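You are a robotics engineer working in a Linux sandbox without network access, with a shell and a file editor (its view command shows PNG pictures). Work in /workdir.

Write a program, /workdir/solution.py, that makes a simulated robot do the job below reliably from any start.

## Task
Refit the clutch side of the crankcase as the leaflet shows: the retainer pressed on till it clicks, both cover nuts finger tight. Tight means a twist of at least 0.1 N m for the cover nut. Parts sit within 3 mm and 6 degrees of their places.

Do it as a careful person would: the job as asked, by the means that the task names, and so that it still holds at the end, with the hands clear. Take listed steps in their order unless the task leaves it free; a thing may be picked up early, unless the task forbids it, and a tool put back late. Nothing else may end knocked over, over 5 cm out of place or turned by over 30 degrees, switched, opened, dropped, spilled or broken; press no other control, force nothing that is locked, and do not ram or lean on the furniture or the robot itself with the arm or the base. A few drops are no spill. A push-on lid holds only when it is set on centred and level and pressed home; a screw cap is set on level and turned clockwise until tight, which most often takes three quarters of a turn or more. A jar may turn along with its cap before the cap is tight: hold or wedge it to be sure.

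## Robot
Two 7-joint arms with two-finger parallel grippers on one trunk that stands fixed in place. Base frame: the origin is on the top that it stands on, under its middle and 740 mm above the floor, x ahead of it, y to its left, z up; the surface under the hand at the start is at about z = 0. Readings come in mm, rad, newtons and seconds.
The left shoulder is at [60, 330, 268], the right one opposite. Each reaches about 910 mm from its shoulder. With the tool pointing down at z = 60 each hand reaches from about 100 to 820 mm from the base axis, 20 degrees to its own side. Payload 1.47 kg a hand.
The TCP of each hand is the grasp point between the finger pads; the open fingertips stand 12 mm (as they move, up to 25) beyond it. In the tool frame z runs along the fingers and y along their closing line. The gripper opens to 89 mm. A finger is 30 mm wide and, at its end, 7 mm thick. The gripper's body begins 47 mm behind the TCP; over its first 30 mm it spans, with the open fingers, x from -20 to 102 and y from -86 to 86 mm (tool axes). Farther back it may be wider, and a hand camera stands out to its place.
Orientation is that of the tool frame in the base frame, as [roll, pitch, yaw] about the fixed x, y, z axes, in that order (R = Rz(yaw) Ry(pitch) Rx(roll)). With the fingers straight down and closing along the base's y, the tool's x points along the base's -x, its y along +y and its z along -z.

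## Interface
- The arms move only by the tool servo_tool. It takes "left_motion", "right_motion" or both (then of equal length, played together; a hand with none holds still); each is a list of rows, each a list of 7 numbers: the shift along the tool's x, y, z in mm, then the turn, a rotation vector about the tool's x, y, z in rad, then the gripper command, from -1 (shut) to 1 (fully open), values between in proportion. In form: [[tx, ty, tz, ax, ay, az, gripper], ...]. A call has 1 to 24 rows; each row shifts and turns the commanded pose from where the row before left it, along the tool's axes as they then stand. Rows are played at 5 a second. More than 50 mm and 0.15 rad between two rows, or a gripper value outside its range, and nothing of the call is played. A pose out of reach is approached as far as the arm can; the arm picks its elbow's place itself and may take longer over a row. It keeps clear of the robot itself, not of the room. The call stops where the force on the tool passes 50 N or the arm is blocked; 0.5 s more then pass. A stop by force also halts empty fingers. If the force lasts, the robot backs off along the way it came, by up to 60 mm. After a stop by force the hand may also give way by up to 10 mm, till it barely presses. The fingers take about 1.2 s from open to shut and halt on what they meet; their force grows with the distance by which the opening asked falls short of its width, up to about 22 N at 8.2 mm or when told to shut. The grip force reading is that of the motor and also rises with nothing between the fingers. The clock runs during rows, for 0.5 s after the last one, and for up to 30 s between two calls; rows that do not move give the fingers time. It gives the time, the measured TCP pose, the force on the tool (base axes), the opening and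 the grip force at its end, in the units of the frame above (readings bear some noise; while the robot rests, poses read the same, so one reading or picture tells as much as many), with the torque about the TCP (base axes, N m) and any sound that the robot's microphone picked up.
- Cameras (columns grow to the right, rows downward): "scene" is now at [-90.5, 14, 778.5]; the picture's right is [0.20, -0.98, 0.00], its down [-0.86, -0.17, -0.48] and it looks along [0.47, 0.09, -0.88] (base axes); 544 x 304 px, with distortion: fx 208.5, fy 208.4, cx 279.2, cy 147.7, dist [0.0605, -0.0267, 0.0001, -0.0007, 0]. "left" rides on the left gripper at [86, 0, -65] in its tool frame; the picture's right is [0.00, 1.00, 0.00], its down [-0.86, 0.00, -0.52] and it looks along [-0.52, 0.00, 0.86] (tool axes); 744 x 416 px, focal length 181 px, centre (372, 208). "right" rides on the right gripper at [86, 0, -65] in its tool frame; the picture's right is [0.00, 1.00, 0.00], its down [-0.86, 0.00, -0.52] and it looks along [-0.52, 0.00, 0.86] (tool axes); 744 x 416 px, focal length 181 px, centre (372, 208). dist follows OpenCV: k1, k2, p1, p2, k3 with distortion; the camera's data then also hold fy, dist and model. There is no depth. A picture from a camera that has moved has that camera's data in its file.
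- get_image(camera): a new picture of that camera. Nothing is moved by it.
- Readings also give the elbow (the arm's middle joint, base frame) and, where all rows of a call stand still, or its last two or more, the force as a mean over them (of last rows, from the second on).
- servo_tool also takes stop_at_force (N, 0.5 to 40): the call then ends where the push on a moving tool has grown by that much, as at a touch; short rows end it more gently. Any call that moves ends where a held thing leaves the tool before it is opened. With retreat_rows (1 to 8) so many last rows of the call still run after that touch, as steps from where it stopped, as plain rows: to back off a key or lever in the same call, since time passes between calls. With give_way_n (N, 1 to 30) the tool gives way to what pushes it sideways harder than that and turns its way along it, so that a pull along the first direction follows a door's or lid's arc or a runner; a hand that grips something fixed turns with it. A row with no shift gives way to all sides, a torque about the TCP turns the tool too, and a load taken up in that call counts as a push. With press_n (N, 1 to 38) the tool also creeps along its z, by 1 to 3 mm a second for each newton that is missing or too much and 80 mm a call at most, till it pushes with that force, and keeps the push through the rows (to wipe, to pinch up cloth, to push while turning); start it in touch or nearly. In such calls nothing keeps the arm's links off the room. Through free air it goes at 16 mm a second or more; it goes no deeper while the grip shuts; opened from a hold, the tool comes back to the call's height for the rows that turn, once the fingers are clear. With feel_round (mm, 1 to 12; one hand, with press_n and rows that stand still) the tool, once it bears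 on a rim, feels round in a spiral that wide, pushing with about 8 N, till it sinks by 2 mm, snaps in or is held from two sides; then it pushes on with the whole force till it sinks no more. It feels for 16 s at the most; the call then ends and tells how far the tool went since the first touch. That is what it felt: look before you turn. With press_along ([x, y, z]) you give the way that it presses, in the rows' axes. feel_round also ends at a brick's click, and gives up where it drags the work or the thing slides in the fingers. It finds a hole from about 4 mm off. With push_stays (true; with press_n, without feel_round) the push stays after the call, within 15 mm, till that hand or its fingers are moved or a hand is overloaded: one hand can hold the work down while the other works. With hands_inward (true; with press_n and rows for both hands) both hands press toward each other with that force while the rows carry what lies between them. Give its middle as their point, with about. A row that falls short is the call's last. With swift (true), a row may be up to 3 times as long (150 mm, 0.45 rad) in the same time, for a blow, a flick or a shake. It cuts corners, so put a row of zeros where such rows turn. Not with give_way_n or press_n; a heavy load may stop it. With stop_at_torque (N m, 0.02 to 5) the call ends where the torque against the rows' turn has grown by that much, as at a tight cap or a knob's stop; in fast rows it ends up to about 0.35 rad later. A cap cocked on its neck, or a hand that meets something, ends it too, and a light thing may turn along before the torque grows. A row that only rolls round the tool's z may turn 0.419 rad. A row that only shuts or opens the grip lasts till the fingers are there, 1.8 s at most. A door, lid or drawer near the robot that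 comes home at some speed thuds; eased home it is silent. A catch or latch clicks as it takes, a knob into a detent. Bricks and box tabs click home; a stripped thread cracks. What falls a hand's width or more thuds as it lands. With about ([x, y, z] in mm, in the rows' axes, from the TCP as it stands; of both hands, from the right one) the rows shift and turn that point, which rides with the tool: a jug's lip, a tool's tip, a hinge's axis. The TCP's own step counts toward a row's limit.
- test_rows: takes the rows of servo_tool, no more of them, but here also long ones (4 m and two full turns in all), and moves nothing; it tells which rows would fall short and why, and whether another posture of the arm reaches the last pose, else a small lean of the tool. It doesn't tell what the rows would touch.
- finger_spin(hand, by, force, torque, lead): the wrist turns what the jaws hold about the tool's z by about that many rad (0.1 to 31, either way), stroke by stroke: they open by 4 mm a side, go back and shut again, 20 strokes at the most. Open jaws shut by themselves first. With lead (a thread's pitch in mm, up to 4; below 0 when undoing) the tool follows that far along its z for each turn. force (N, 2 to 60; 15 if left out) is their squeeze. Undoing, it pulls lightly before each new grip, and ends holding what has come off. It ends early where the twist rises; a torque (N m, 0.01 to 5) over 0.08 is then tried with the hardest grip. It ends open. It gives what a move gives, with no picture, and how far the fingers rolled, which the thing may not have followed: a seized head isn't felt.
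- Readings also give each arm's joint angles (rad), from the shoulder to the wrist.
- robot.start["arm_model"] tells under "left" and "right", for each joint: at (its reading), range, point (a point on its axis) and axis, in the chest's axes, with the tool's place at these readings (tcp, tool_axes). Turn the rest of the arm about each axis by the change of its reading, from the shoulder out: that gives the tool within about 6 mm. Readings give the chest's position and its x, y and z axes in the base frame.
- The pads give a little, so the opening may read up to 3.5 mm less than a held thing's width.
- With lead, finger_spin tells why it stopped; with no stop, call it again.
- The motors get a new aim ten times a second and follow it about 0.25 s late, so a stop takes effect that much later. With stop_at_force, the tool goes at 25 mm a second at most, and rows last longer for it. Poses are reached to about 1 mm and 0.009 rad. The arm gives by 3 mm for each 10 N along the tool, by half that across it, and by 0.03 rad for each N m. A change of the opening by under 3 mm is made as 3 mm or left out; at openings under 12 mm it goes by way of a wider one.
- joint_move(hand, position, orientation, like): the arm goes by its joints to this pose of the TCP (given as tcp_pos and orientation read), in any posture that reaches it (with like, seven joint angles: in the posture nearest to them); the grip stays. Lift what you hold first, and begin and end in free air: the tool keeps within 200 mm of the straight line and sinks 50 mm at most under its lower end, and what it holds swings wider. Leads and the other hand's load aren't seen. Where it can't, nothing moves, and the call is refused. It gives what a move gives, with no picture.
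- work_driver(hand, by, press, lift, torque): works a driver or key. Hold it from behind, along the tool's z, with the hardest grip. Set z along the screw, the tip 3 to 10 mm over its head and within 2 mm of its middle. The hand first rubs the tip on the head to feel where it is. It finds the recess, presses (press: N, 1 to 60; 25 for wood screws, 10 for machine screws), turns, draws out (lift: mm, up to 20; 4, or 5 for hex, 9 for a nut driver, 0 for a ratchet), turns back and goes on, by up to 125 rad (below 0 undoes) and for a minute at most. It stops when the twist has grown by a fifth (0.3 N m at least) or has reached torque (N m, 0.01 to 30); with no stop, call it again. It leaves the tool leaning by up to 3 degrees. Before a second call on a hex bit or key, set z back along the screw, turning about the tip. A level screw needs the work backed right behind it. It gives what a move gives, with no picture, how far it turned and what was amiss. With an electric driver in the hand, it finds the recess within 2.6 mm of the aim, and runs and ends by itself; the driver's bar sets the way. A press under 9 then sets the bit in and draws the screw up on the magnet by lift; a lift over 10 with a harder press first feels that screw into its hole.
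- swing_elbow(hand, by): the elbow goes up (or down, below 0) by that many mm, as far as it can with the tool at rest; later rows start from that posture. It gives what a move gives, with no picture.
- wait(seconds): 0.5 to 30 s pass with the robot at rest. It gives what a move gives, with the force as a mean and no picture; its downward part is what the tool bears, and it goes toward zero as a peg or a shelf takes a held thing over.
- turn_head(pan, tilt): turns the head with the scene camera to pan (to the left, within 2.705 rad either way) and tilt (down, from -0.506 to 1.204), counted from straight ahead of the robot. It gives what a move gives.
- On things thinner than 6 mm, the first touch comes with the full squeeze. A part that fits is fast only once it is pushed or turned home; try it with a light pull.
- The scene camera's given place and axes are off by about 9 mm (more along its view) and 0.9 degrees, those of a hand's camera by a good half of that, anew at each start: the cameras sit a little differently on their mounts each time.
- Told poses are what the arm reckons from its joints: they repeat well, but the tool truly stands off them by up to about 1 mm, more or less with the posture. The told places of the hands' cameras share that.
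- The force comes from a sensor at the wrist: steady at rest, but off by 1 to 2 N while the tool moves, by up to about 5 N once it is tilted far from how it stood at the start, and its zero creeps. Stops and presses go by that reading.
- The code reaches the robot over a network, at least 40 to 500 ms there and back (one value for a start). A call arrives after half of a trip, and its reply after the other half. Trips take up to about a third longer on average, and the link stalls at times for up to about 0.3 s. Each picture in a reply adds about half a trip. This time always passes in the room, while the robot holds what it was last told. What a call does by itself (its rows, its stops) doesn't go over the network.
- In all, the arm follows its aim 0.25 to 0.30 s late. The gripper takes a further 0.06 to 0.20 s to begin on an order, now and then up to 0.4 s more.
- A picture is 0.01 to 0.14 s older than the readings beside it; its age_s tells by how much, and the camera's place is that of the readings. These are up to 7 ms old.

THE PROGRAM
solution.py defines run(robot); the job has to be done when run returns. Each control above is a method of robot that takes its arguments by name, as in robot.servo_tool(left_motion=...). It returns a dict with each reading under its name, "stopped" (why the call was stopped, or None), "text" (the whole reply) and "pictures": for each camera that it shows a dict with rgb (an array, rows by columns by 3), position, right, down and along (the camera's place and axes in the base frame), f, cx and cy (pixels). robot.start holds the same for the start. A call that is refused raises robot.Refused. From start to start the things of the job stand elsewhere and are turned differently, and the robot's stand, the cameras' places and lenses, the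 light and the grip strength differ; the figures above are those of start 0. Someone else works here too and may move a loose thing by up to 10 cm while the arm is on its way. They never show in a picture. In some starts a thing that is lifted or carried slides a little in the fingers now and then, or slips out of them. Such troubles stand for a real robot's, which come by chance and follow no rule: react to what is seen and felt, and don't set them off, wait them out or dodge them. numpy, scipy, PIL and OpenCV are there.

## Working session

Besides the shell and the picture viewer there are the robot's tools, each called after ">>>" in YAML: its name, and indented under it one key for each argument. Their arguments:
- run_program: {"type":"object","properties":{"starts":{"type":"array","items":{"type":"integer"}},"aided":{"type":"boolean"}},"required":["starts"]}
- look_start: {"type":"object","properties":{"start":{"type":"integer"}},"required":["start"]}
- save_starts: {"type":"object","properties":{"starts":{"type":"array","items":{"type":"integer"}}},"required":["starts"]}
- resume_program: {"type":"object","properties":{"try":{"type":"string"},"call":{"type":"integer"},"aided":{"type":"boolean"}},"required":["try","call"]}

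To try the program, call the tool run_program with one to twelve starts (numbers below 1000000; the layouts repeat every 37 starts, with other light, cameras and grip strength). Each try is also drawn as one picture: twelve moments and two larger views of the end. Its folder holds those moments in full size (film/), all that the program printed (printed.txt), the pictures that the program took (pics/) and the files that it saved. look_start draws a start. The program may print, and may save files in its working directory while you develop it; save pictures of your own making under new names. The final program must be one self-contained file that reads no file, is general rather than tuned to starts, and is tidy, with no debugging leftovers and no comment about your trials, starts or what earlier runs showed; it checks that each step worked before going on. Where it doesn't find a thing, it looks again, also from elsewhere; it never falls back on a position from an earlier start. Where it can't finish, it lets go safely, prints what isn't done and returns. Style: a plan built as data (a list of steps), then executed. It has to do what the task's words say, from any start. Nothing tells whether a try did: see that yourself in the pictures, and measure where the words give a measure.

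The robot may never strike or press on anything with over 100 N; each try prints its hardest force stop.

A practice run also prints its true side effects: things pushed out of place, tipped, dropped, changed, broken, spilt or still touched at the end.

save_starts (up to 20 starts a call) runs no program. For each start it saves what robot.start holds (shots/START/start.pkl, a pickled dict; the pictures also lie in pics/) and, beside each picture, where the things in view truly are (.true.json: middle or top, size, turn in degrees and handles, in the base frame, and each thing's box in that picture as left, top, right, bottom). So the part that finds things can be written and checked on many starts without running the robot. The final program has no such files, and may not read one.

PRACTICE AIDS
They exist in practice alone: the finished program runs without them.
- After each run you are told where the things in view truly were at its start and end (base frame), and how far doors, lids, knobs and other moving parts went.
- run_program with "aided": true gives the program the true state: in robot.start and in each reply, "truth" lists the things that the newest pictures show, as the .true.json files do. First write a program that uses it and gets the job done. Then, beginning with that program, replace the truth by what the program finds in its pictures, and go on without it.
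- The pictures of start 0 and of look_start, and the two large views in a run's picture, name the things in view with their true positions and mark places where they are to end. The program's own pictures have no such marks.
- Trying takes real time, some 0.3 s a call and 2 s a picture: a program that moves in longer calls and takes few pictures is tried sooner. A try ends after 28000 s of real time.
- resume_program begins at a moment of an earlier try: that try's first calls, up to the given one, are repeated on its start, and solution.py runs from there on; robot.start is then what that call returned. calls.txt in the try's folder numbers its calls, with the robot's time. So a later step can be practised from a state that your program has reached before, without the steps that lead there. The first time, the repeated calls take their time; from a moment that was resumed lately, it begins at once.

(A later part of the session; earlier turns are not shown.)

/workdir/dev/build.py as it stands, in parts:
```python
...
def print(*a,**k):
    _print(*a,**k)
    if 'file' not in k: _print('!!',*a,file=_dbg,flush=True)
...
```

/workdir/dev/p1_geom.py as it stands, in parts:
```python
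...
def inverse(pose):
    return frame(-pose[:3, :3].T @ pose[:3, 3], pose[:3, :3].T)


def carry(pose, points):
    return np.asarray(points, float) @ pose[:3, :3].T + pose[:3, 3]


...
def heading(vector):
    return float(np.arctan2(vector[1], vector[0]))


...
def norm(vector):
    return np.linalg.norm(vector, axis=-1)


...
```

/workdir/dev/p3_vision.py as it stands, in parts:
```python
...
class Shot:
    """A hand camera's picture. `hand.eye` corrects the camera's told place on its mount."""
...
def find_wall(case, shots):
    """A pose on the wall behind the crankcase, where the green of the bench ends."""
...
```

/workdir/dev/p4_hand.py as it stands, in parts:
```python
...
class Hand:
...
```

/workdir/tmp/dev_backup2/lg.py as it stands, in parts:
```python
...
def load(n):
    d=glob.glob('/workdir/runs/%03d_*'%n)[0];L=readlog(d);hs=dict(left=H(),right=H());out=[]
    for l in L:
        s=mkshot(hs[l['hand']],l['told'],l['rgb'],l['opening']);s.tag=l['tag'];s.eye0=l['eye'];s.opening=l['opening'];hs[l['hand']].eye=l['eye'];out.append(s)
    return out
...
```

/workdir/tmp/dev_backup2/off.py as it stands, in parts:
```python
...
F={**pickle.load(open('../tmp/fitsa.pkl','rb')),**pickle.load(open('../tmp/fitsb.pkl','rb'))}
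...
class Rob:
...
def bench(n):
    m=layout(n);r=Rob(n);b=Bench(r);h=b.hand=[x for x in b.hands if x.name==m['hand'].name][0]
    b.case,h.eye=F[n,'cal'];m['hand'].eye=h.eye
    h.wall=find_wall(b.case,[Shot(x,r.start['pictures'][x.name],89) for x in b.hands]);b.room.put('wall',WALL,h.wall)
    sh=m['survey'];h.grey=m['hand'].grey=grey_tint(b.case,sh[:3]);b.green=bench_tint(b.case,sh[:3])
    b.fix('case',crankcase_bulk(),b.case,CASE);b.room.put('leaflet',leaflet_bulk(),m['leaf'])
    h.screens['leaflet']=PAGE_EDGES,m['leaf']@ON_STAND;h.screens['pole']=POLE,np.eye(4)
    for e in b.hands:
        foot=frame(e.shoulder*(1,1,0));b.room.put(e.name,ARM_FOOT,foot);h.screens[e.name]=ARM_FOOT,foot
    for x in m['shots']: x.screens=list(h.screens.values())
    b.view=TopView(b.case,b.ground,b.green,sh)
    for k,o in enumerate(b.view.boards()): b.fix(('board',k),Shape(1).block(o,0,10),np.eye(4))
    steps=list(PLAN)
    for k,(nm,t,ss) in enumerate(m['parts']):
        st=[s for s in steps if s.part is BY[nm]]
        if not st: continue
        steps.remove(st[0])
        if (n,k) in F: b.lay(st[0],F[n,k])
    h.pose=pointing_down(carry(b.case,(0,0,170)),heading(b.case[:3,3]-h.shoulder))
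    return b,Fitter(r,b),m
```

```bash
cd /workdir/runs; ls; cut -c1-260 023_start57/debug.txt | awk 'NR>0' | grep -n -E "STEP|spin|!!|grip|set down|test_rows|wound|no route|bad post" | tail -80
```

```text
002_start1
004_start0
005_start0
006_start0
007_start0
008_start32
009_start32
010_start16
011_start16
012_start16
013_start26
013_start34
014_start10
014_start19
014_start26
014_start4
014_start5
014_start8
015_start0
015_start1
015_start10
015_start11
015_start12
015_start13
015_start2
015_start26
015_start3
015_start6
015_start7
015_start9
016_start14
016_start15
016_start16
016_start17
016_start18
016_start20
016_start21
016_start22
016_start23
016_start24
017_start25
017_start27
017_start28
017_start29
017_start30
017_start31
017_start32
017_start33
017_start35
017_start36
018_start53
019_start53
020_start38
020_start40
020_start42
020_start44
020_start47
020_start59
020_start63
020_start71
021_start71
022_start38
023_start38
023_start40
023_start44
023_start47
023_start57
023_start63
023_start64
023_start71
501:  test_rows [318.19   0.82 205.2    0.    -0.     0.  ] [-0.25 -0.96  1.33  2.79  1.09  1.38  3.06] left hand would fall short: row 3, 4, 5, 6, 7, 8, 9, 10, 11, 12, 13, 14, 15, 16, 17, 18, 19 (row 3: the arm would meet the robot's body; short by 9.0 mm and 0.0
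502:  test_rows [301.18   0.82 182.65  -0.     0.3   -0.  ] [-0.25 -0.96  1.33  2.79  1.09  1.38  3.06] left hand would fall short: row 3, 4, 5, 6, 7, 8, 9, 10, 11, 12, 13, 14, 15, 16, 17, 18, 19 (row 3: the arm would meet the robot's body; short by 20.0 mm and 0.
503:  test_rows [461.18   0.82 182.65  -0.     0.3   -0.  ] [-0.25 -0.96  1.33  2.79  1.09  1.38  3.06] left hand would fall short: row 3, 4, 5, 6, 7, 8, 9, 10, 11, 12, 13, 14, 15, 16, 17, 18, 19 (row 3: the arm would meet the robot's body; short by 29.0 mm and 0.
504:  test_rows [304.83   0.82 228.52   0.    -0.25  -0.  ] [-0.25 -0.96  1.33  2.79  1.09  1.38  3.06] left hand would fall short: row 3, 4, 5, 6, 7, 8, 9, 10, 11, 12, 13, 14, 15, 16, 17, 18, 19 (row 3: the arm would meet the robot's body; short by 11.0 mm and 0.
505:  test_rows [384.83   0.82 228.52   0.    -0.25   0.  ] [-0.25 -0.96  1.33  2.79  1.09  1.38  3.06] left hand would fall short: row 3, 4, 5, 6, 7, 8, 9, 10, 11, 12, 13, 14, 15, 16, 17, 18, 19 (row 3: the arm would meet the robot's body; short by 14.0 mm and 0.
506:  test_rows [278.19   0.82 205.2    0.    -0.    -0.  ] [-0.25 -0.96  1.33  2.79  1.09  1.38  3.06] left hand would fall short: row 3, 4, 5, 6, 7, 8, 9, 10, 11, 12, 13, 14, 15, 16, 17, 18, 19 (row 3: the arm would meet the robot's body; short by 8.0 mm and 0.0
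507:  test_rows [144.46   1.2  205.2    0.    -0.    -0.  ] [-0.25 -0.96  1.33  2.79  1.09  1.38  3.06] left hand would fall short: row 3, 4, 5, 6, 7, 8, 9, 10, 11, 12, 13, 14, 15, 16, 17, 18, 19, 20, 21, 22, 23 (row 3: the arm would meet the robot's body; short b
508:  test_rows [131.1    1.2  228.52   0.    -0.25  -0.  ] [-0.25 -0.96  1.33  2.79  1.09  1.38  3.06] left hand would fall short: row 3, 4, 5, 6, 7, 8, 9, 10, 11, 12, 13, 14, 15, 16, 17, 18, 19, 20, 21, 22, 23 (row 3: the arm would meet the robot's body; short b
509:  test_rows [184.46   1.2  205.2    0.    -0.    -0.  ] [-0.25 -0.96  1.33  2.79  1.09  1.38  3.06] left hand would fall short: row 3, 4, 5, 6, 7, 8, 9, 10, 11, 12, 13, 14, 15, 16, 17, 18, 19, 20, 21, 22, 23 (row 3: the arm would meet the robot's body; short b
510:  test_rows [104.46   1.2  205.2    0.    -0.    -0.  ] [-0.25 -0.96  1.33  2.79  1.09  1.38  3.06] left hand would fall short: row 3, 4, 5, 6, 7, 8, 9, 10, 11, 12, 13, 14, 15, 16, 17, 18, 19, 20, 21, 22, 23 (row 3: the arm would meet the robot's body; short b
511:  test_rows [ 91.1    1.2  228.52   0.    -0.25   0.  ] [-0.25 -0.96  1.33  2.79  1.09  1.38  3.06] left hand would fall short: row 3, 4, 5, 6, 7, 8, 9, 10, 11, 12, 13, 14, 15, 16, 17, 18, 19, 20, 21, 22, 23 (row 3: the arm would meet the robot's body; short b
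512:  test_rows [171.1    1.2  228.52   0.    -0.25  -0.  ] [-0.25 -0.96  1.33  2.79  1.09  1.38  3.06] left hand would fall short: row 3, 4, 5, 6, 7, 8, 9, 10, 11, 12, 13, 14, 15, 16, 17, 18, 19, 20, 21, 22, 23 (row 3: the arm would meet the robot's body; short b
513:  test_rows [ 64.46   1.2  217.98   0.     0.    -0.  ] [-0.25 -0.96  1.33  2.79  1.09  1.38  3.06] left hand would fall short: row 3, 4, 5, 6, 7, 8, 9, 10, 11, 12, 13, 14, 15, 16, 17, 18, 19, 20, 21, 22, 23 (row 3: the arm would meet the robot's body; short b
514:  test_rows [224.46   1.2  205.2    0.    -0.    -0.  ] [-0.25 -0.96  1.33  2.79  1.09  1.38  3.06] left hand would fall short: row 3, 4, 5, 6, 7, 8, 9, 10, 11, 12, 13, 14, 15, 16, 17 (row 3: the arm would meet the robot's body; short by 23.0 mm and 0.14 rad; 
515:  test_rows [287.45   1.2  182.65   0.     0.3    0.  ] [-0.25 -0.96  1.33  2.79  1.09  1.38  3.06] left hand would fall short: row 3, 4, 5, 6, 7, 8, 9, 10, 11, 12, 13, 14, 15, 16, 17 (row 3: the arm would meet the robot's body; short by 19.0 mm and 0.105 rad;
516:  test_rows [ 47.45   1.2  221.88   0.     0.3    0.  ] [-0.25 -0.96  1.33  2.79  1.09  1.38  3.06] left hand would fall short: row 3, 4, 5, 6, 7, 8, 9, 10, 11, 12, 13, 14, 15, 16, 17, 18, 19, 20, 21, 22, 23 (row 3: the arm would meet the robot's body; short b
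517:  test_rows [ 51.1    1.2  228.52   0.    -0.25  -0.  ] [-0.25 -0.96  1.33  2.79  1.09  1.38  3.06] left hand would fall short: row 3, 4, 5, 6, 7, 8, 9, 10, 11, 12, 13, 14, 15, 16, 17, 18, 19, 20, 21, 22, 23 (row 3: the arm would meet the robot's body; short b
518:  test_rows [211.1    1.2  228.52   0.    -0.25   0.  ] [-0.25 -0.96  1.33  2.79  1.09  1.38  3.06] left hand would fall short: row 3, 4, 5, 6, 7, 8, 9, 10, 11, 12, 13, 14, 15, 16, 17 (row 3: the arm would meet the robot's body; short by 24.0 mm and 0.14 rad; 
519:  test_rows [231.22   0.3  205.2    0.    -0.    -0.  ] [-0.25 -0.96  1.33  2.79  1.09  1.38  3.06] left hand would fall short: row 4, 5, 6, 7, 8, 9, 10, 11, 12, 13, 14, 15, 16, 17, 18, 19, 20, 21 (row 4: the arm would meet the robot's body; short by 14.0 mm a
520:  test_rows [294.21   0.3  182.65   0.     0.3   -0.  ] [-0.25 -0.96  1.33  2.79  1.09  1.38  3.06] left hand would fall short: row 4, 5, 6, 7, 8, 9, 10, 11, 12, 13, 14, 15, 16, 17, 18, 19, 20, 21, 22, 23 (row 4: the arm would meet the robot's body; short by 3
521:  test_rows [217.86   0.3  228.52   0.    -0.25   0.  ] [-0.25 -0.96  1.33  2.79  1.09  1.38  3.06] left hand would fall short: row 3, 4, 5, 6, 7, 8, 9, 10, 11, 12, 13, 14, 15, 16, 17, 18, 19, 20, 21, 22 (row 3: the arm would meet the robot's body; short by 4.
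522:  test_rows [254.21   0.3  182.65   0.     0.3    0.  ] [-0.25 -0.96  1.33  2.79  1.09  1.38  3.06] left hand would fall short: row 4, 5, 6, 7, 8, 9, 10, 11, 12, 13, 14, 15, 16, 17, 18, 19, 20, 21, 22, 23 (row 4: the arm would meet the robot's body; short by 2
523:  test_rows [191.22   0.3  205.2    0.    -0.     0.  ] [-0.25 -0.96  1.33  2.79  1.09  1.38  3.06] left hand would fall short: row 4, 5, 6, 7, 8, 9, 10, 11, 12, 13, 14, 15, 16, 17, 18, 19, 20, 21, 22 (row 4: the arm would meet the robot's body; short by 12.0 
524:  test_rows [271.22   0.3  205.2    0.    -0.    -0.  ] [-0.25 -0.96  1.33  2.79  1.09  1.38  3.06] left hand would fall short: row 3, 4, 5, 6, 7, 8, 9, 10, 11, 12, 13, 14, 15, 16, 17, 18, 19, 20, 21, 22, 23 (row 3: the arm would meet the robot's body; short b
525:  test_rows [334.21   0.3  182.65   0.     0.3    0.  ] [-0.25 -0.96  1.33  2.79  1.09  1.38  3.06] left hand would fall short: row 3, 4, 5, 6, 7, 8, 9, 10, 11, 12, 13, 14, 15, 16, 17, 18, 19, 20, 21, 22, 23 (row 3: the arm would meet the robot's body; short b
526:  test_rows [177.86   0.3  228.52   0.    -0.25   0.  ] [-0.25 -0.96  1.33  2.79  1.09  1.38  3.06] left hand would fall short: row 3, 4, 5, 6, 7, 8, 9, 10, 11, 12, 13, 14, 15, 16, 17, 18, 19, 20, 21, 22 (row 3: the arm would meet the robot's body; short by 3.
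527:  test_rows [257.86   0.3  228.52   0.    -0.25  -0.  ] [-0.25 -0.96  1.33  2.79  1.09  1.38  3.06] left hand would fall short: row 3, 4, 5, 6, 7, 8, 9, 10, 11, 12, 13, 14, 15, 16, 17, 18, 19, 20, 21 (row 3: the arm would meet the robot's body; short by 6.0 mm
528:  test_rows [151.22   0.3  205.2    0.    -0.     0.  ] [-0.25 -0.96  1.33  2.79  1.09  1.38  3.06] left hand would fall short: row 4, 5, 6, 7, 8, 9, 10, 11, 12, 13, 14, 15, 16, 17, 18, 19, 20, 21, 22, 23 (row 4: the arm would meet the robot's body; short by 1
529:  test_rows [311.22   0.3  205.2    0.    -0.    -0.  ] [-0.25 -0.96  1.33  2.79  1.09  1.38  3.06] left hand would fall short: row 3, 4, 5, 6, 7, 8, 9, 10, 11, 12, 13, 14, 15, 16, 17, 18, 19, 20, 21, 22, 23 (row 3: the arm would meet the robot's body; short b
530:  test_rows [374.21   0.3  182.65   0.     0.3    0.  ] [-0.25 -0.96  1.33  2.79  1.09  1.38  3.06] left hand would fall short: row 3, 4, 5, 6, 7, 8, 9, 10, 11, 12, 13, 14, 15, 16, 17, 18, 19, 20, 21, 22, 23 (row 3: the arm would meet the robot's body; short b
531:  test_rows [ 26.61  -0.4  221.88   0.     0.3   -0.  ] [-0.25 -0.96  1.33  2.79  1.09  1.38  3.06] left hand would fall short: row 5, 6, 7, 8, 9, 10, 11, 12, 13, 14, 15, 16, 17, 18, 19, 20, 21, 22, 23 (row 5: the arm would meet the robot's body; short by 8.0 
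532:  test_rows [  3.61  -0.4  217.98   0.     0.     0.  ] [-0.25 -0.96  1.33  2.79  1.09  1.38  3.06] left hand would fall short: row 5, 6, 7, 8, 9, 10, 11, 12, 13, 14, 15, 16, 17, 18, 19, 20, 21, 22, 23 (row 5: the arm would meet the robot's body; short by 18.0
533:  test_rows [ 66.61  -0.4  221.88   0.     0.3   -0.  ] [-0.25 -0.96  1.33  2.79  1.09  1.38  3.06] left hand would fall short: row 5, 6, 7, 8, 9, 10, 11, 12, 13, 14, 15, 16, 17, 18, 19, 20, 21, 22, 23 (row 5: joint 2, 7 at its end (1 is at the shoulder); shor
534:  test_rows [ 43.61  -0.4  217.98   0.     0.     0.  ] [-0.25 -0.96  1.33  2.79  1.09  1.38  3.06] left hand would fall short: row 5, 6, 7, 8, 9, 10, 11, 12, 13, 14, 15, 16, 17, 18, 19, 20, 21, 22, 23 (row 5: joint 2, 7 at its end (1 is at the shoulder); shor
535:  test_rows [ 30.26  -0.4  228.52   0.    -0.25  -0.  ] [-0.25 -0.96  1.33  2.79  1.09  1.38  3.06] left hand would fall short: row 4, 5, 6, 7, 8, 9, 10, 11, 12, 13, 14, 15, 16, 17, 18, 19, 20, 21, 22, 23 (row 4: the arm would meet the robot's body; short by 6
536:  test_rows [ 83.61  -0.4  205.2    0.     0.    -0.  ] [-0.25 -0.96  1.33  2.79  1.09  1.38  3.06] left hand would fall short: row 5, 6, 7, 8, 9, 10, 11, 12, 13, 14, 15, 16, 17, 18, 19, 20, 21, 22, 23 (row 5: joint 2, 7 at its end (1 is at the shoulder); shor
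537:  test_rows [ 70.26  -0.4  228.52   0.    -0.25   0.  ] [-0.25 -0.96  1.33  2.79  1.09  1.38  3.06] left hand would fall short: row 4, 5, 6, 7, 8, 9, 10, 11, 12, 13, 14, 15, 16, 17, 18, 19, 20, 21, 22, 23 (row 4: the arm would meet the robot's body; short by 6
538:  test_rows [123.61  -0.4  205.2    0.     0.    -0.  ] [-0.25 -0.96  1.33  2.79  1.09  1.38  3.06] left hand would fall short: row 4, 5, 6, 7, 8, 9, 10, 11, 12, 13, 14, 15, 16, 17, 18, 19, 20, 21, 22, 23 (row 4: the arm would meet the robot's body; short by 7
539:  test_rows [110.26  -0.4  228.52   0.    -0.25   0.  ] [-0.25 -0.96  1.33  2.79  1.09  1.38  3.06] left hand would fall short: row 4, 5, 6, 7, 8, 9, 10, 11, 12, 13, 14, 15, 16, 17, 18, 19, 20, 21, 22, 23 (row 4: the arm would meet the robot's body; short by 8
540:  test_rows [163.61  -0.4  205.2    0.    -0.    -0.  ] [-0.25 -0.96  1.33  2.79  1.09  1.38  3.06] left hand would fall short: row 4, 5, 6, 7, 8, 9, 10, 11, 12, 13, 14, 15, 16, 17, 18, 19, 20, 21, 22, 23 (row 4: the arm would meet the robot's body; short by 9
541:  test_rows [150.26  -0.4  228.52   0.    -0.25   0.  ] [-0.25 -0.96  1.33  2.79  1.09  1.38  3.06] left hand would fall short: row 4, 5, 6, 7, 8, 9, 10, 11, 12, 13, 14, 15, 16, 17, 18, 19, 20, 21, 22, 23 (row 4: the arm would meet the robot's body; short by 1
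542:  test_rows [203.61  -0.4  205.2    0.    -0.    -0.  ] [-0.25 -0.96  1.33  2.79  1.09  1.38  3.06] left hand would fall short: row 4, 5, 6, 7, 8, 9, 10, 11, 12, 13, 14, 15, 16, 17, 18, 19, 20, 21, 22, 23 (row 4: the arm would meet the robot's body; short by 9
543:  test_rows [281.54  -0.5  182.65   0.     0.3    0.  ] [-0.25 -0.96  1.33  2.79  1.09  1.38  3.06] left hand would fall short: row 4, 5, 6, 7, 8, 9, 10, 11, 12, 13, 14, 15, 16, 17, 18, 19, 20, 21, 22, 23 (row 4: joint 2, 7 at its end (1 is at the shoulder); s
544:  test_rows [258.54  -0.5  205.2    0.    -0.    -0.  ] [-0.25 -0.96  1.33  2.79  1.09  1.38  3.06] left hand would fall short: row 4, 5, 6, 7, 8, 9, 10, 11, 12, 13, 14, 15, 16, 17, 18, 19, 20, 21, 22, 23 (row 4: the arm would meet the robot's body; short by 9
545:  test_rows [321.54  -0.5  182.65   0.     0.3    0.  ] [-0.25 -0.96  1.33  2.79  1.09  1.38  3.06] left hand would fall short: row 4, 5, 6, 7, 8, 9, 10, 11, 12, 13, 14, 15, 16, 17, 18, 19, 20, 21, 22, 23 (row 4: joint 7 at its end (1 is at the shoulder); shor
546:  test_rows [245.19  -0.5  228.52   0.    -0.25   0.  ] [-0.25 -0.96  1.33  2.79  1.09  1.38  3.06] left hand would fall short: row 4, 5, 6, 7, 8, 9, 10, 11, 12, 13, 14, 15, 16, 17, 18, 19, 20, 21, 22, 23 (row 4: the arm would meet the robot's body; short by 4
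547:  test_rows [218.54  -0.5  205.2    0.    -0.    -0.  ] [-0.25 -0.96  1.33  2.79  1.09  1.38  3.06] left hand would fall short: row 4, 5, 6, 7, 8, 9, 10, 11, 12, 13, 14, 15, 16, 17, 18, 19, 20, 21, 22, 23 (row 4: the arm would meet the robot's body; short by 8
548:  test_rows [298.54  -0.5  205.2    0.    -0.    -0.  ] [-0.25 -0.96  1.33  2.79  1.09  1.38  3.06] left hand would fall short: row 4, 5, 6, 7, 8, 9, 10, 11, 12, 13, 14, 15, 16, 17, 18, 19, 20, 21, 22, 23 (row 4: the arm would meet the robot's body; short by 1
549:  test_rows [361.54  -0.5  182.65   0.     0.3    0.  ] [-0.25 -0.96  1.33  2.79  1.09  1.38  3.06] left hand would fall short: row 4, 5, 6, 7, 8, 9, 10, 11, 12, 13, 14, 15, 16, 17, 18, 19, 20, 21, 22, 23 (row 4: joint 7 at its end (1 is at the shoulder); shor
550:  test_rows [205.19  -0.5  228.52   0.    -0.25   0.  ] [-0.25 -0.96  1.33  2.79  1.09  1.38  3.06] left hand would fall short: row 5, 6, 7, 8, 9, 10, 11, 12, 13, 14, 15, 16, 17, 18, 19, 20, 21, 22, 23 (row 5: the arm would meet the robot's body; short by 20.0
551:  test_rows [285.19  -0.5  228.52   0.    -0.25   0.  ] [-0.25 -0.96  1.33  2.79  1.09  1.38  3.06] left hand would fall short: row 4, 5, 6, 7, 8, 9, 10, 11, 12, 13, 14, 15, 16, 17, 18, 19, 20, 21, 22, 23 (row 4: the arm would meet the robot's body; short by 5
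552:  test_rows [178.54  -0.5  205.2    0.    -0.    -0.  ] [-0.25 -0.96  1.33  2.79  1.09  1.38  3.06] left hand would fall short: row 4, 5, 6, 7, 8, 9, 10, 11, 12, 13, 14, 15, 16, 17, 18, 19, 20, 21, 22, 23 (row 4: the arm would meet the robot's body; short by 7
553:  test_rows [338.54  -0.5  205.2    0.    -0.    -0.  ] [-0.25 -0.96  1.33  2.79  1.09  1.38  3.06] left hand would fall short: row 4, 5, 6, 7, 8, 9, 10, 11, 12, 13, 14, 15, 16, 17, 18, 19, 20, 21, 22, 23 (row 4: the arm would meet the robot's body; short by 1
554:  test_rows [401.54  -0.5  182.65   0.     0.3    0.  ] [-0.25 -0.96  1.33  2.79  1.09  1.38  3.06] left hand would fall short: row 4, 5, 6, 7, 8, 9, 10, 11, 12, 13, 14, 15, 16, 17, 18, 19, 20, 21, 22, 23 (row 4: the arm would meet the robot's body; short by 1
555:  test_rows [220.06  -1.3  205.2    0.    -0.     0.  ] [-0.25 -0.96  1.33  2.79  1.09  1.38  3.06] left hand would fall short: row 6, 7, 8, 9, 10, 11, 12, 13, 14, 15, 16, 17, 18, 19, 20 (row 6: the arm would meet the robot's body; short by 6.0 mm and 0.122 ra
556:  test_rows [283.06  -1.3  182.65   0.     0.3   -0.  ] [-0.25 -0.96  1.33  2.79  1.09  1.38  3.06] left hand would fall short: row 4, 5, 6, 7, 8, 9, 10, 11, 12, 13, 14, 15, 16, 17, 18, 19, 20, 21 (row 4: joint 2, 7 at its end (1 is at the shoulder); short by 
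557:  test_rows [206.71  -1.3  228.52   0.    -0.25   0.  ] [-0.25 -0.96  1.33  2.79  1.09  1.38  3.06] left hand would fall short: row 6, 7, 8, 9, 10, 11, 12, 13, 14, 15, 16, 17, 18, 19, 20, 21 (row 6: the arm would meet the robot's body; short by 3.0 mm and 0.05
558:  test_rows [180.06  -1.3  205.2    0.    -0.     0.  ] [-0.25 -0.96  1.33  2.79  1.09  1.38  3.06] left hand would fall short: row 6, 7, 8, 9, 10, 11, 12, 13, 14, 15, 16, 17, 18, 19, 20 (row 6: joint 2, 7 at its end (1 is at the shoulder); short by 7.0 mm and
559:  test_rows [260.06  -1.3  205.2    0.    -0.     0.  ] [-0.25 -0.96  1.33  2.79  1.09  1.38  3.06] left hand would fall short: row 5, 6, 7, 8, 9, 10, 11, 12, 13, 14, 15, 16, 17, 18, 19, 20 (row 5: the arm would meet the robot's body; short by 3.0 mm and 0.052
560:  test_rows [323.06  -1.3  182.65   0.     0.3   -0.  ] [-0.25 -0.96  1.33  2.79  1.09  1.38  3.06] left hand would fall short: row 4, 5, 6, 7, 8, 9, 10, 11, 12, 13, 14, 15, 16, 17, 18, 19, 20, 21 (row 4: joint 2, 7 at its end (1 is at the shoulder); short by 
561:  test_rows [243.06  -1.3  182.65   0.     0.3   -0.  ] [-0.25 -0.96  1.33  2.79  1.09  1.38  3.06] left hand would fall short: row 5, 6, 7, 8, 9, 10, 11, 12, 13, 14, 15, 16, 17, 18, 19, 20, 21 (row 5: joint 2, 7 at its end (1 is at the shoulder); short by 6.0
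562:  test_rows [166.71  -1.3  228.52   0.    -0.25   0.  ] [-0.25 -0.96  1.33  2.79  1.09  1.38  3.06] left hand would fall short: row 6, 7, 8, 9, 10, 11, 12, 13, 14, 15, 16, 17, 18, 19, 20 (row 6: the arm would meet the robot's body; short by 8.0 mm and 0.105 ra
563:  test_rows [246.71  -1.3  228.52   0.    -0.25   0.  ] [-0.25 -0.96  1.33  2.79  1.09  1.38  3.06] left hand would fall short: row 6, 7, 8, 9, 10, 11, 12, 13, 14, 15, 16, 17, 18, 19, 20, 21 (row 6: the arm would meet the robot's body; short by 4.0 mm and 0.07
564:  test_rows [140.06  -1.3  205.2    0.    -0.     0.  ] [-0.25 -0.96  1.33  2.79  1.09  1.38  3.06] left hand would fall short: row 4, 5, 6, 7, 8, 9, 10, 11, 12, 13, 14, 15, 16, 17, 18, 19 (row 4: joint 2, 7 at its end (1 is at the shoulder); short by 3.0 mm a
565:  test_rows [300.06  -1.3  205.2    0.    -0.     0.  ] [-0.25 -0.96  1.33  2.79  1.09  1.38  3.06] left hand would fall short: row 4, 5, 6, 7, 8, 9, 10, 11, 12, 13, 14, 15, 16, 17, 18, 19 (row 4: the arm would meet the robot's body; short by 6.0 mm and 0.087 
566:  test_rows [363.06  -1.3  182.65   0.     0.3    0.  ] [-0.25 -0.96  1.33  2.79  1.09  1.38  3.06] left hand would fall short: row 4, 5, 6, 7, 8, 9, 10, 11, 12, 13, 14, 15, 16, 17, 18, 19, 20, 21 (row 4: joint 2, 7 at its end (1 is at the shoulder); short by 
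567:  test_rows [458.49  -0.95 182.65   0.     0.3    0.  ] [-0.25 -0.96  1.33  2.79  1.09  1.38  3.06] left hand would fall short: row 4, 5, 6, 7, 8, 9, 10, 11, 12, 13, 14, 15, 16, 17, 18, 19, 20, 21, 22, 23 (row 4: the arm would meet the robot's body; short by 8
568:  test_rows [435.5   -0.95 205.2    0.    -0.     0.  ] [-0.25 -0.96  1.33  2.79  1.09  1.38  3.06] left hand would fall short: row 4, 5, 6, 7, 8, 9, 10, 11, 12, 13, 14, 15, 16, 17, 18, 19, 20, 21, 22 (row 4: the arm would meet the robot's body; short by 12.0 
569:  test_rows [418.49  -0.95 182.65   0.     0.3    0.  ] [-0.25 -0.96  1.33  2.79  1.09  1.38  3.06] left hand would fall short: row 4, 5, 6, 7, 8, 9, 10, 11, 12, 13, 14, 15, 16, 17, 18, 19, 20, 21, 22, 23 (row 4: joint 2, 7 at its end (1 is at the shoulder); s
570:  test_rows [498.49  -0.95 182.65   0.     0.3    0.  ] [-0.25 -0.96  1.33  2.79  1.09  1.38  3.06] left hand would fall short: row 4, 5, 6, 7, 8, 9, 10, 11, 12, 13, 14, 15, 16, 17, 18, 19, 20, 21, 22, 23 (row 4: the arm would meet the robot's body; short by 1
571:  test_rows [422.14  -0.95 228.52   0.    -0.25   0.  ] [-0.25 -0.96  1.33  2.79  1.09  1.38  3.06] left hand would fall short: row 4, 5, 6, 7, 8, 9, 10, 11, 12, 13, 14, 15, 16, 17, 18, 19, 20, 21, 22 (row 4: the arm would meet the robot's body; short by 12.0 
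572:  test_rows [475.5   -0.95 205.2    0.    -0.     0.  ] [-0.25 -0.96  1.33  2.79  1.09  1.38  3.06] left hand would fall short: row 4, 5, 6, 7, 8, 9, 10, 11, 12, 13, 14, 15, 16, 17, 18, 19, 20, 21, 22 (row 4: the arm would meet the robot's body; short by 14.0 
573:  test_rows [395.5   -0.95 205.2    0.    -0.     0.  ] [-0.25 -0.96  1.33  2.79  1.09  1.38  3.06] left hand would fall short: row 4, 5, 6, 7, 8, 9, 10, 11, 12, 13, 14, 15, 16, 17, 18, 19, 20, 21, 22 (row 4: the arm would meet the robot's body; short by 10.0 
574:  test_rows [378.49  -0.95 182.65   0.     0.3    0.  ] [-0.25 -0.96  1.33  2.79  1.09  1.38  3.06] left hand would fall short: row 4, 5, 6, 7, 8, 9, 10, 11, 12, 13, 14, 15, 16, 17, 18, 19, 20, 21, 22, 23 (row 4: joint 2, 7 at its end (1 is at the shoulder); s
575:  test_rows [538.49  -0.95 182.65   0.     0.3    0.  ] [-0.25 -0.96  1.33  2.79  1.09  1.38  3.06] left hand would fall short: row 4, 5, 6, 7, 8, 9, 10, 11, 12, 13, 14, 15, 16, 17, 18, 19, 20, 21, 22, 23 (row 4: joint 7 at its end (1 is at the shoulder); shor
576:  test_rows [382.14  -0.95 228.52   0.    -0.25   0.  ] [-0.25 -0.96  1.33  2.79  1.09  1.38  3.06] left hand would fall short: row 4, 5, 6, 7, 8, 9, 10, 11, 12, 13, 14, 15, 16, 17, 18, 19, 20, 21, 22 (row 4: the arm would meet the robot's body; short by 11.0 
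577:  test_rows [462.14  -0.95 228.52   0.    -0.25   0.  ] [-0.25 -0.96  1.33  2.79  1.09  1.38  3.06] left hand would fall short: row 4, 5, 6, 7, 8, 9, 10, 11, 12, 13, 14, 15, 16, 17, 18, 19, 20, 21, 22 (row 4: the arm would meet the robot's body; short by 14.0 
578:  test_rows [355.5   -0.95 205.2    0.    -0.     0.  ] [-0.25 -0.96  1.33  2.79  1.09  1.38  3.06] left hand would fall short: row 4, 5, 6, 7, 8, 9, 10, 11, 12, 13, 14, 15, 16, 17, 18, 19, 20, 21, 22 (row 4: the arm would meet the robot's body; short by 7.0 m
579:!! first cover nut tight: the cover nut is nowhere to be seen
581:!! Not done: first cover nut tight; second cover nut tight
```

```bash
cd /workdir/runs; cut -c1-260 023_start63/debug.txt | grep -n -E "STEP|!!|grip|set down|test_rows|wound|no route|bad post|inspect" | head -90; grep -n -i "blocked" 023_start63/calls.txt | head; head -c 1500 023_start63/calls.txt
```

```text
2:  bad posture
3:  bad posture
4:  bad posture
5:  bad posture
6:  bad posture
15:STEP needle bearing on the shaft 51
16:  inspect needle bearing 0.65 0.65 [  1.4 130.3  -0.5] tilt 0.0 yaw -135.7
17:  inspect needle bearing 0.73 0.58 [  1.4 130.1   0.6] tilt 0.0 yaw -112.4
18:  grip cost 0.55 lean 0.00 tool [  1.4 130.1  27. ] tilt 180.0 yaw -172.4 held [ 0.    0.   26.39] open 29.3 later 0.0
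26:STEP clutch drum on the bearing 131
27:  inspect clutch drum 0.75 0.75 [-392.    16.2   -0.7] tilt 0.0 yaw -128.8
28:  inspect clutch drum 0.78 0.72 [-392.1   16.    -0.8] tilt 0.0 yaw -128.9
29:  grip cost 13.04 lean 0.75 tool [-387.5   19.3   26.9] tilt 137.0 yaw -143.9 held [-14.77  -0.    24.15] open 74.0 later inf
34:  set down [  81.  -148.1   -0.9] tilt 0.1 yaw 0.5 stopped in row 12 (right hand): the force on the tool changed by as much as was asked; the commanded pose now lies on the row's line, as far along as the tool got
35:  inspect clutch drum 0.72 0.72 [  81.2 -148.3   -0.6] tilt 0.0 yaw -119.8
36:  inspect clutch drum 0.74 0.7 [  81.1 -148.4   -0.2] tilt 0.0 yaw -119.6
37:  grip cost 0.56 lean -0.00 tool [  81.1 -148.4   21.8] tilt 180.0 yaw -134.6 held [ 0.    0.   22.02] open 74.0 later 0.0
47:STEP rim sprocket on the splines 229
48:  inspect rim sprocket 0.59 0.59 [-196.8  144.8   -0.1] tilt 0.0 yaw -115.7
49:  inspect rim sprocket 0.66 0.62 [-196.9  144.8   -0. ] tilt 0.0 yaw -115.7
50:  grip cost 0.91 lean 0.00 tool [-196.9  144.8   26.1] tilt 180.0 yaw -175.7 held [ 0.    0.   26.12] open 49.5 later 0.0
58:STEP retainer pressed on 278
59:  inspect retainer 0.75 0.75 [-262.6  -54.5   10.8] tilt 0.0 yaw -134.5
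60:  inspect retainer 0.62 0.42 [-262.7  -54.5   10.2] tilt 0.0 yaw -131.4
61:  grip cost 10.47 lean 0.15 tool [-259.4  -53.4   38.9] tilt 171.4 yaw -161.4 held [-0.84  0.   28.93] open 30.0 later inf
66:  set down [  51.7 -147.3    0.7] tilt 0.7 yaw -104.6 stopped in row 13 (right hand): the force on the tool changed by as much as was asked; the commanded pose now lies on the row's line, as far along as the tool got
67:  inspect retainer 0.67 0.67 [  51.7 -146.2   -0.1] tilt 0.0 yaw -139.0
68:  inspect retainer 0.62 0.51 [  51.7 -146.3   -0.2] tilt 0.0 yaw -136.5
69:  grip cost 0.89 lean -0.00 tool [  51.7 -146.3   27.8] tilt 180.0 yaw -136.5 held [ 0.  0. 28.] open 30.0 later 0.0
78:STEP side plate on the studs 360
79:  inspect side plate 0.85 0.85 [ 268.1 -182.4   22. ] tilt 0.5 yaw 33.1
80:  inspect side plate 0.82 0.8 [ 268.2 -182.4   21.9] tilt 1.1 yaw 33.0
81:  grip cost 1.23 lean -0.00 tool [ 268.2 -182.4   41.7] tilt 180.0 yaw -147.0 held [ 0.    0.   19.79] open 64.5 later 0.6
89:STEP cover on the studs 415
90:  inspect cover 0.79 0.79 [318.5  61.5   1.1] tilt 0.4 yaw -0.8
91:  bad posture
92:  bad posture
93:  bad posture
94:  bad posture
95:  bad posture
96:  bad posture
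97:  bad posture
98:  bad posture
99:  bad posture
100:  inspect cover 0.83 0.75 [318.6  61.7   1.2] tilt 0.2 yaw -0.8
101:  grip cost 1.60 lean -0.30 tool [318.2  61.   49.2] tilt 162.8 yaw -119.5 held [13.42  0.   46.01] open 64.5 later 0.0
102:  wound [ 2.79  0.48 -2.5   2.85  0.3   1.02 -0.28] [210.53   0.23  83.88   0.03  -0.3   -0.01]
103:!! cover on the studs: the arm is wound up
104:  unwound [-0.27 -0.17 -0.01  1.55 -0.    1.76  0.01]
105:STEP cover on the studs 457
106:  bad posture
107:!! cover on the studs: stopped in row 20 (right hand): the arm was blocked (forearm on something outside); the commanded pose is now the measured one
108:STEP cover on the studs 464
109:!! cover on the studs: stopped in row 2 (right hand): the arm was blocked (forearm on something outside); the commanded pose is now the measured one
110:STEP cover on the studs 468
111:!! cover on the studs: stopped in row 5 (right hand): the arm was blocked (forearm on something outside); the commanded pose is now the measured one
112:STEP cover on the studs 472
113:!! cover on the studs: stopped in row 7 (right hand): the arm was blocked (forearm on something outside); the commanded pose is now the measured one
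114:STEP cover on the studs 477
115:  inspect cover 0.79 0.79 [318.7  62.    1. ] tilt 0.2 yaw -0.8
116:  inspect cover 0.81 0.74 [318.9  61.9   0.9] tilt 0.2 yaw -0.8
117:  grip cost 1.60 lean -0.30 tool [318.5  61.2  48.8] tilt 162.8 yaw -119.5 held [13.42  0.   46.01] open 64.5 later 0.0
125:STEP first cover nut tight 536
126:  inspect cover nut 0.56 0.56 [114.9  93.1   0.6] tilt 0.0 yaw -139.6
127:  inspect cover nut 0.62 0.61 [115.   92.9  -0.2] tilt 0.0 yaw -80.5
128:  grip cost 2.55 lean -0.00 tool [118.5 102.3  27.8] tilt 180.0 yaw 69.5 held [-10.     0.    27.96] open 27.0 later 0.0
130:!! first cover nut tight: it is no longer where it was
131:STEP first cover nut tight 561
132:  inspect cover nut 0.02 0.02 [116.6  83.3   5.6] tilt 0.0 yaw -45.4
133:  inspect cover nut 0.42 0.46 [167.1 -56.8  18.4] tilt 23.2 yaw -105.7
134:  inspect cover nut 0.17 0.06 [165.1 -50.9  28.3] tilt 96.2 yaw 30.6
135:  inspect cover nut 0.52 0.52 [171.6 126.7   2.1] tilt 0.0 yaw -115.3
136:  inspect cover nut 0.56 0.51 [172.3 126.7  -1.1] tilt 0.0 yaw -127.6
137:  grip cost 0.59 lean -0.00 tool [172.3 126.7  26.9] tilt 180.0 yaw -157.6 held [ 0.    0.   27.96] open 27.0 later 0.0
148:STEP second cover nut tight 797
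149:  inspect cover nut 0.46 0.51 [311.1 146.   -3.6] tilt 0.0 yaw -110.8
150:  bad posture
151:  bad posture
152:  bad posture
153:  inspect cover nut 0.47 0.35 [311.4 145.7  -0.2] tilt 0.0 yaw -107.6
154:  grip cost 11.18 lean -0.45 tool [310.6 144.9  31.8] tilt 154.2 yaw -137.6 held [12.87  0.   29.31] open 27.0 later inf
159:  set down [247.7 -64.1  -0.3] tilt 0.1 yaw -104.1 stopped in row 13 (right hand): the force on the tool changed by as much as was asked; the commanded pose now lies on the row's line, as far along as the tool got
160:  inspect cover nut 0.51 0.51 [246.7 -64.2   1.2] tilt 0.0 yaw -100.0
161:  inspect cover nut 0.55 0.51 [247.1 -64.   -0.6] tilt 0.0 yaw -39.4
162:  grip cost 0.59 lean -0.00 tool [247.1 -64.   27.3] tilt 180.0 yaw -129.4 held [ 0.    0.   27.96] open 27.0 later 0.0
174:!! All is fitted and checked.
1 7.4 s servo_tool
2 9.7 s servo_tool
3 12.8 s servo_tool
4 13.0 s get_image
5 17.4 s servo_tool
6 17.6 s get_image
7 22.0 s servo_tool
8 22.1 s get_image
9 25.5 s test_rows
10 30.6 s servo_tool
11 30.8 s get_image
12 31.1 s test_rows
13 33.8 s servo_tool
14 33.9 s get_image
15 34.2 s test_rows
16 37.1 s servo_tool
17 37.3 s get_image
18 37.5 s test_rows
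19 40.2 s servo_tool
20 40.4 s get_image
21 40.7 s test_rows
22 44.0 s servo_tool
23 44.1 s get_image
24 44.4 s test_rows
25 47.9 s servo_tool
26 48.1 s get_image
27 48.4 s test_rows
28 51.1 s servo_tool
29 51.2 s get_image
30 81.5 s test_rows
31 85.8 s servo_tool
32 85.9 s get_image
33 86.8 s test_rows
34 91.9 s servo_tool
35 92.1 s get_image
36 95.6 s test_rows
37 99.8 s servo_tool
38 99.9 s get_image
39 101.8 s servo_tool
40 103.5 s servo_tool
41 105.6 s servo_tool
42 107.1 s servo_tool
43 107.3 s get_image
44 109.5 s servo_tool
45 109.8 s test_rows
46 112.5 s servo_tool
47 112.7 s get_image
48 114.2 s servo_tool
49 118.1 s servo_tool
50 119.4 s servo_tool
51 121.1 s servo_tool
52 122.7 s servo_tool
53 122.9 s get_image
54 124.8 s servo_tool
55 127.1 s servo_tool
56 129.6 s servo_tool
57 131.3 s servo_tool
58 131.6 s test_rows
59 135.1 s servo_tool
60 135.2 s get_image
61 136.5 s test_rows
62 139.2 s servo_tool
63 139.3 s get_image
64 141.3 s test_rows
65 144.9 s servo_tool
66 145.1 s get_image
67 146.9 s servo_tool
68 148.6 s servo_tool
69 150.7 s servo_tool
70 152.4 s servo_tool
71 152.6 s get_image
72 154.9 s servo_tool
```

```bash
cd /workdir/runs; awk '$2>440 && $2<485' 023_start63/calls.txt | tr '\n' ';'; echo; ls 023_start63; grep -v test_rows 023_start57/debug.txt | cut -c1-230 | awk '/first cover nut tight/{f=1} f' | head -60
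```

```text
226 445.9 s servo_tool;227 447.0 s servo_tool;228 448.6 s swing_elbow;229 450.3 s servo_tool;230 453.0 s servo_tool;231 457.0 s joint_move;232 457.2 s test_rows;233 461.9 s servo_tool;234 463.6 s servo_tool;235 463.9 s test_rows;236 466.0 s servo_tool;237 467.7 s servo_tool;238 468.0 s test_rows;239 470.6 s servo_tool;240 472.3 s servo_tool;241 472.6 s test_rows;242 475.6 s servo_tool;243 477.3 s servo_tool;244 477.6 s test_rows;245 482.1 s servo_tool;246 483.3 s swing_elbow;247 483.4 s get_image;
calls.txt
debug.txt
film
film.png
log.stream
pics
printed.txt
solution.py
seen first cover nut tight [ -26.3 -278.1   20.9] tilt 101.9 yaw -7.8
seen second cover nut tight [131.7 167.1  -0.1] tilt 0.0 yaw 151.0
STEP needle bearing on the shaft 60
  inspect needle bearing 0.49 0.53 [-234.6   23.    11.3] tilt 17.0 yaw 97.6
  inspect needle bearing 0.6 0.58 [-237.3   25.8   10.3] tilt 0.0 yaw 81.5
  grip cost 1.29 lean 0.00 tool [-237.3   25.8   36.7] tilt 180.0 yaw 141.5 held [ 0.    0.   26.39] open 29.3 later 0.7
  again [-0.21  0.58  0.  ] 0.48
  shut 16.0 [ 0.22 -0.38  0.4 ] [0.2 0.1 0. ]
  again [-0.63 -0.66  0.  ] 0.46
  held [-0.79 -0.05 26.94]
  hover slid [ 0.43 -0.01  0.  ] [0. 0. 0.] 0.45 case [-0.19 -0.2   0.  ] 0.72 open 16.0
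  lowered [ 0.4  0.2 79.8] tilt 0.0 yaw 29.7 True
  press 8 {'feel_round': 3} [ 0.6  1.  64.9] tilt 0.2 yaw 30.0 stopped in row 4 (left hand): it sank and bears again, or is held from two sides; the commanded pose is now the measured one ['the left tool went since the first touch
  lowered [ 0.6  1.  64.9] tilt 0.2 yaw 30.0 True
  check [ 0.2 -0.6 66.3] tilt 0.0 yaw 0.0 0.34 proud -1.0 13.1
STEP clutch drum on the bearing 152
  inspect clutch drum 0.62 0.66 [-156.2  112.2    5.9] tilt 9.3 yaw 117.2
  inspect clutch drum 0.62 0.59 [-156.3  111.9    4.7] tilt 9.6 yaw 117.2
  grip cost 8.35 lean 0.15 tool [-155.6  113.4   25.6] tilt 177.4 yaw 99.4 held [-1.05 -0.   20.95] open 74.0 later inf
  again [-0.43 -0.69  0.95] 0.45
  shut 58.7 [0.23 0.02 0.21] [0.3 0.  0. ]
  again [ 0.08  0.22 -0.06] 0.4
  held [-1.14 -0.14 21.35]
  set down [-368.5   48.7    2.2] tilt 0.5 yaw 167.2 stopped in row 12 (left hand): the force on the tool changed by as much as was asked; the commanded pose now lies on the row's line, as far along as the tool got
  inspect clutch drum 0.68 0.72 [-368.2   48.8    0.6] tilt 1.6 yaw 107.2
  inspect clutch drum 0.74 0.74 [-369.    48.9   -0. ] tilt 0.0 yaw 107.3
  grip cost 1.75 lean -0.00 tool [-369.    48.9   22. ] tilt 180.0 yaw 137.3 held [ 0.    0.   22.02] open 74.0 later 1.2
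  again [-0.23 -0.22  0.  ] 0.69
  shut 60.0 [0.4  0.13 0.33] [0.3 0.  0.1]
  again [0.06 0.32 0.  ] 0.43
  held [-0.34 -0.06 21.88]
  hover slid [ 0.05 -0.02 -0.  ] [ 0.   -0.    0.26] 0.44 case [-0.3  -0.01  0.  ] 0.66 open 60.0
  lowered [-0.2  0.5 69.5] tilt 0.1 yaw 60.2 True
  press 8 {'feel_round': 3} [ 0.8  0.4 54.8] tilt 0.4 yaw 60.2 stopped in row 4 (left hand): it sank and bears again, or is held from two sides; the commanded pose is now the measured one ['the left tool went since the first touch
  lowered [ 0.8  0.6 54.8] tilt 0.4 yaw 60.2 False
  check [ 0.8  0.4 55. ] tilt 0.0 yaw -0.1 0.6 proud -0.3 32.5
STEP rim sprocket on the splines 253
  inspect rim sprocket 0.65 0.69 [-189.8  -85.2    8.9] tilt 31.0 yaw 80.7
  inspect rim sprocket 0.66 0.6 [-189.7  -85.3    8.9] tilt 30.9 yaw 80.4
  grip cost 12.10 lean 0.75 tool [-191.3  -93.1   35.9] tilt 165.0 yaw -76.7 held [-13.07  -0.    24.91] open 49.5 later inf
  again [ 0.01 -0.01  0.11] 0.54
  shut 35.9 [0.55 0.15 0.39] [0.2 0.1 0.4]
  again [-0.09  0.13 -0.16] 0.38
  held [-12.53  -0.14  25.69]
!! rim sprocket on the splines: it slipped out of the fingers
STEP rim sprocket on the splines 294
  inspect rim sprocket 0.63 0.63 [-365.1   47.5    0.1] tilt 0.0 yaw 106.3
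  inspect rim sprocket 0.7 0.66 [-365.2   47.5   -0.1] tilt 0.0 yaw 106.2
  grip cost 1.62 lean 0.00 tool [-365.2   47.5   26. ] tilt 180.0 yaw 136.2 held [ 0.    0.   26.12] open 49.5 later 0.7
  again [-0.26  0.08  0.  ] 0.68
  shut 35.9 [-0.33  0.35  0.16] [ 0.4 -0.2  0.7]
  again [-0.01  0.11  0.  ] 0.57
  held [ 0.1  -0.11 26.22]
  hover slid [-0.21  0.   -0.  ] [ 0.   -0.    2.78] 0.62 case [-0.18 -0.    0.  ] 0.7 open 35.5
  lowered [ 0.7  0.3 68.4] tilt 0.2 yaw 59.9 True
  check [ 0.7  0.7 69. ] tilt 0.0 yaw 0.1 0.54 proud -0.2 28.9
STEP retainer pressed on 343
  inspect retainer 0.74 0.74 [-316.1  149.     0.4] tilt 0.0 yaw 88.8
  inspect retainer 0.67 0.51 [-316.1  148.9    0. ] tilt 0.0 yaw 97.8
  grip cost 1.50 lean -0.00 tool [-316.1  148.9   28. ] tilt 180.0 yaw 127.8 held [ 0.  0. 28.] open 30.0 later 0.6
```

```bash
cd /workdir/dev; export OMP_NUM_THREADS=1; cat > t_w.py <<'E'
from off import *
np.set_printoptions(precision=2,suppress=True,linewidth=200)
for L in range(37):
    try:
        r=Rob(L);hs=[Hand(r,n) for n in ('left','right')]
        case=F[L,'cal'][0]
        h=sorted(hs,key=lambda h:norm(h.shoulder-case[:3,3]))[0]
        w=find_wall(case,[Shot(x,r.start['pictures'][x.name],89) for x in hs])
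        print(L,h.name,'wall from shoulder %.0f'%-carry(inverse(w),h.shoulder)[1],'wall in case %.0f'%carry(inverse(case),w[:3,3])[1],'case r %.0f bearing %.2f'%(norm((case[:3,3]-h.shoulder)[:2]),heading(case[:3,3]-h.shoulder)),'case yaw %.2f'%heading(case[:,0]), 'shoulder in case',carry(inverse(case),h.shoulder)[:2].round(0))
    except Exception as e: print(L,repr(e))
E
python t_w.py; python - <<'E'
import pickle
s=pickle.load(open('/workdir/shots/26/start.pkl','rb'))
for k,v in s['arm_model']['right'].items(): print(k,v)
E
```

```text
0 left wall from shoulder 745 wall in case 500 case r 335 bearing -0.03 case yaw -2.35 shoulder in case [ 228. -245.]
1 left wall from shoulder 759 wall in case 515 case r 493 bearing 0.27 case yaw -2.36 shoulder in case [ 429. -244.]
2 left wall from shoulder 743 wall in case 500 case r 371 bearing 0.07 case yaw -2.36 shoulder in case [ 280. -243.]
3 left wall from shoulder 699 wall in case 505 case r 208 bearing 0.37 case yaw -1.57 shoulder in case [  76. -194.]
4 left wall from shoulder 749 wall in case 505 case r 336 bearing -0.03 case yaw -2.36 shoulder in case [ 231. -244.]
5 left wall from shoulder 753 wall in case 510 case r 411 bearing 0.15 case yaw -2.36 shoulder in case [ 331. -243.]
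6 left wall from shoulder 744 wall in case 495 case r 409 bearing 0.15 case yaw -2.34 shoulder in case [ 325. -249.]
7 left wall from shoulder 735 wall in case 490 case r 410 bearing 0.15 case yaw -2.35 shoulder in case [ 329. -245.]
8 left wall from shoulder 753 wall in case 510 case r 334 bearing -0.03 case yaw -2.36 shoulder in case [ 229. -243.]
9 left wall from shoulder 739 wall in case 495 case r 451 bearing 0.21 case yaw -2.36 shoulder in case [ 379. -244.]
10 left wall from shoulder 743 wall in case 500 case r 335 bearing -0.03 case yaw -2.36 shoulder in case [ 230. -243.]
11 left wall from shoulder 748 wall in case 505 case r 493 bearing 0.27 case yaw -2.36 shoulder in case [ 429. -243.]
12 left wall from shoulder 738 wall in case 495 case r 410 bearing 0.15 case yaw -2.36 shoulder in case [ 330. -243.]
13 left wall from shoulder 739 wall in case 495 case r 409 bearing 0.15 case yaw -2.36 shoulder in case [ 329. -244.]
14 left wall from shoulder 736 wall in case 495 case r 409 bearing 0.14 case yaw -2.37 shoulder in case [ 331. -241.]
15 left wall from shoulder 746 wall in case 505 case r 335 bearing -0.03 case yaw -2.37 shoulder in case [ 232. -241.]
16 left wall from shoulder 748 wall in case 505 case r 409 bearing 0.15 case yaw -2.36 shoulder in case [ 329. -243.]
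17 left wall from shoulder 744 wall in case 500 case r 410 bearing 0.14 case yaw -2.36 shoulder in case [ 329. -244.]
18 left wall from shoulder 761 wall in case 520 case r 494 bearing 0.26 case yaw -2.37 shoulder in case [ 431. -241.]
19 left wall from shoulder 747 wall in case 505 case r 493 bearing 0.27 case yaw -2.36 shoulder in case [ 430. -242.]
20 left wall from shoulder 699 wall in case 505 case r 195 bearing -0.13 case yaw -1.57 shoulder in case [ -25. -194.]
21 left wall from shoulder 743 wall in case 500 case r 494 bearing 0.27 case yaw -2.36 shoulder in case [ 430. -243.]
22 left wall from shoulder 764 wall in case 520 case r 495 bearing 0.27 case yaw -2.36 shoulder in case [ 430. -244.]
23 left wall from shoulder 769 wall in case 520 case r 493 bearing 0.27 case yaw -2.35 shoulder in case [ 426. -249.]
24 left wall from shoulder 744 wall in case 500 case r 494 bearing 0.27 case yaw -2.35 shoulder in case [ 430. -244.]
25 left wall from shoulder 764 wall in case 520 case r 411 bearing 0.15 case yaw -2.36 shoulder in case [ 331. -244.]
26 right wall from shoulder 253 wall in case 490 case r 491 bearing -0.28 case yaw 2.36 shoulder in case [430. 237.]
27 left wall from shoulder 738 wall in case 495 case r 410 bearing 0.15 case yaw -2.36 shoulder in case [ 330. -243.]
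28 left wall from shoulder 759 wall in case 515 case r 409 bearing 0.15 case yaw -2.35 shoulder in case [ 328. -244.]
29 left wall from shoulder 755 wall in case 510 case r 410 bearing 0.15 case yaw -2.36 shoulder in case [ 329. -245.]
30 left wall from shoulder 739 wall in case 495 case r 410 bearing 0.15 case yaw -2.36 shoulder in case [ 330. -244.]
31 left wall from shoulder 750 wall in case 505 case r 410 bearing 0.15 case yaw -2.36 shoulder in case [ 329. -245.]
32 left wall from shoulder 740 wall in case 495 case r 495 bearing 0.27 case yaw -2.36 shoulder in case [ 430. -245.]
33 left wall from shoulder 757 wall in case 510 case r 409 bearing 0.15 case yaw -2.35 shoulder in case [ 326. -247.]
34 left wall from shoulder 699 wall in case 505 case r 196 bearing -0.13 case yaw -1.57 shoulder in case [ -26. -194.]
35 left wall from shoulder 753 wall in case 510 case r 410 bearing 0.14 case yaw -2.36 shoulder in case [ 330. -243.]
36 left wall from shoulder 774 wall in case 530 case r 334 bearing -0.03 case yaw -2.35 shoulder in case [ 227. -244.]
at [-0.90216, -0.33929, 0.23981, 1.90119, 0.07924, 1.57115, 2.4665]
range [[-3.05433, 3.05433], [-2.02458, 2.05949], [-3.05433, 3.05433], [-0.05236, 3.15905], [-3.05433, 3.05433], [-1.65806, 3.10669], [-3.05433, 3.05433]]
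point [[60.0, -330.0, 0.0], [60.0, -330.0, 0.0], [-0.4, -253.5, 276.3], [39.1, -283.5, 293.3], [310.3, -492.9, 370.5], [310.3, -492.9, 370.5], [369.5, -540.4, 273.5]]
axis [[0.0, 0.0, 1.0], [0.7847, 0.6199, 0.0], [-0.2063, 0.2611, 0.943], [0.6234, 0.7779, -0.079], [0.7804, -0.6253, -0.0002], [0.6253, 0.7804, 0.0001], [-0.0003, 0.0004, -1.0]]
slides [False, False, False, False, False, False, False]
tcp [369.5, -540.3, 123.7]
tool_axes [[-1.0, 0.0005, 0.0003], [0.0005, 1.0, 0.0004], [-0.0003, 0.0004, -1.0]]
```

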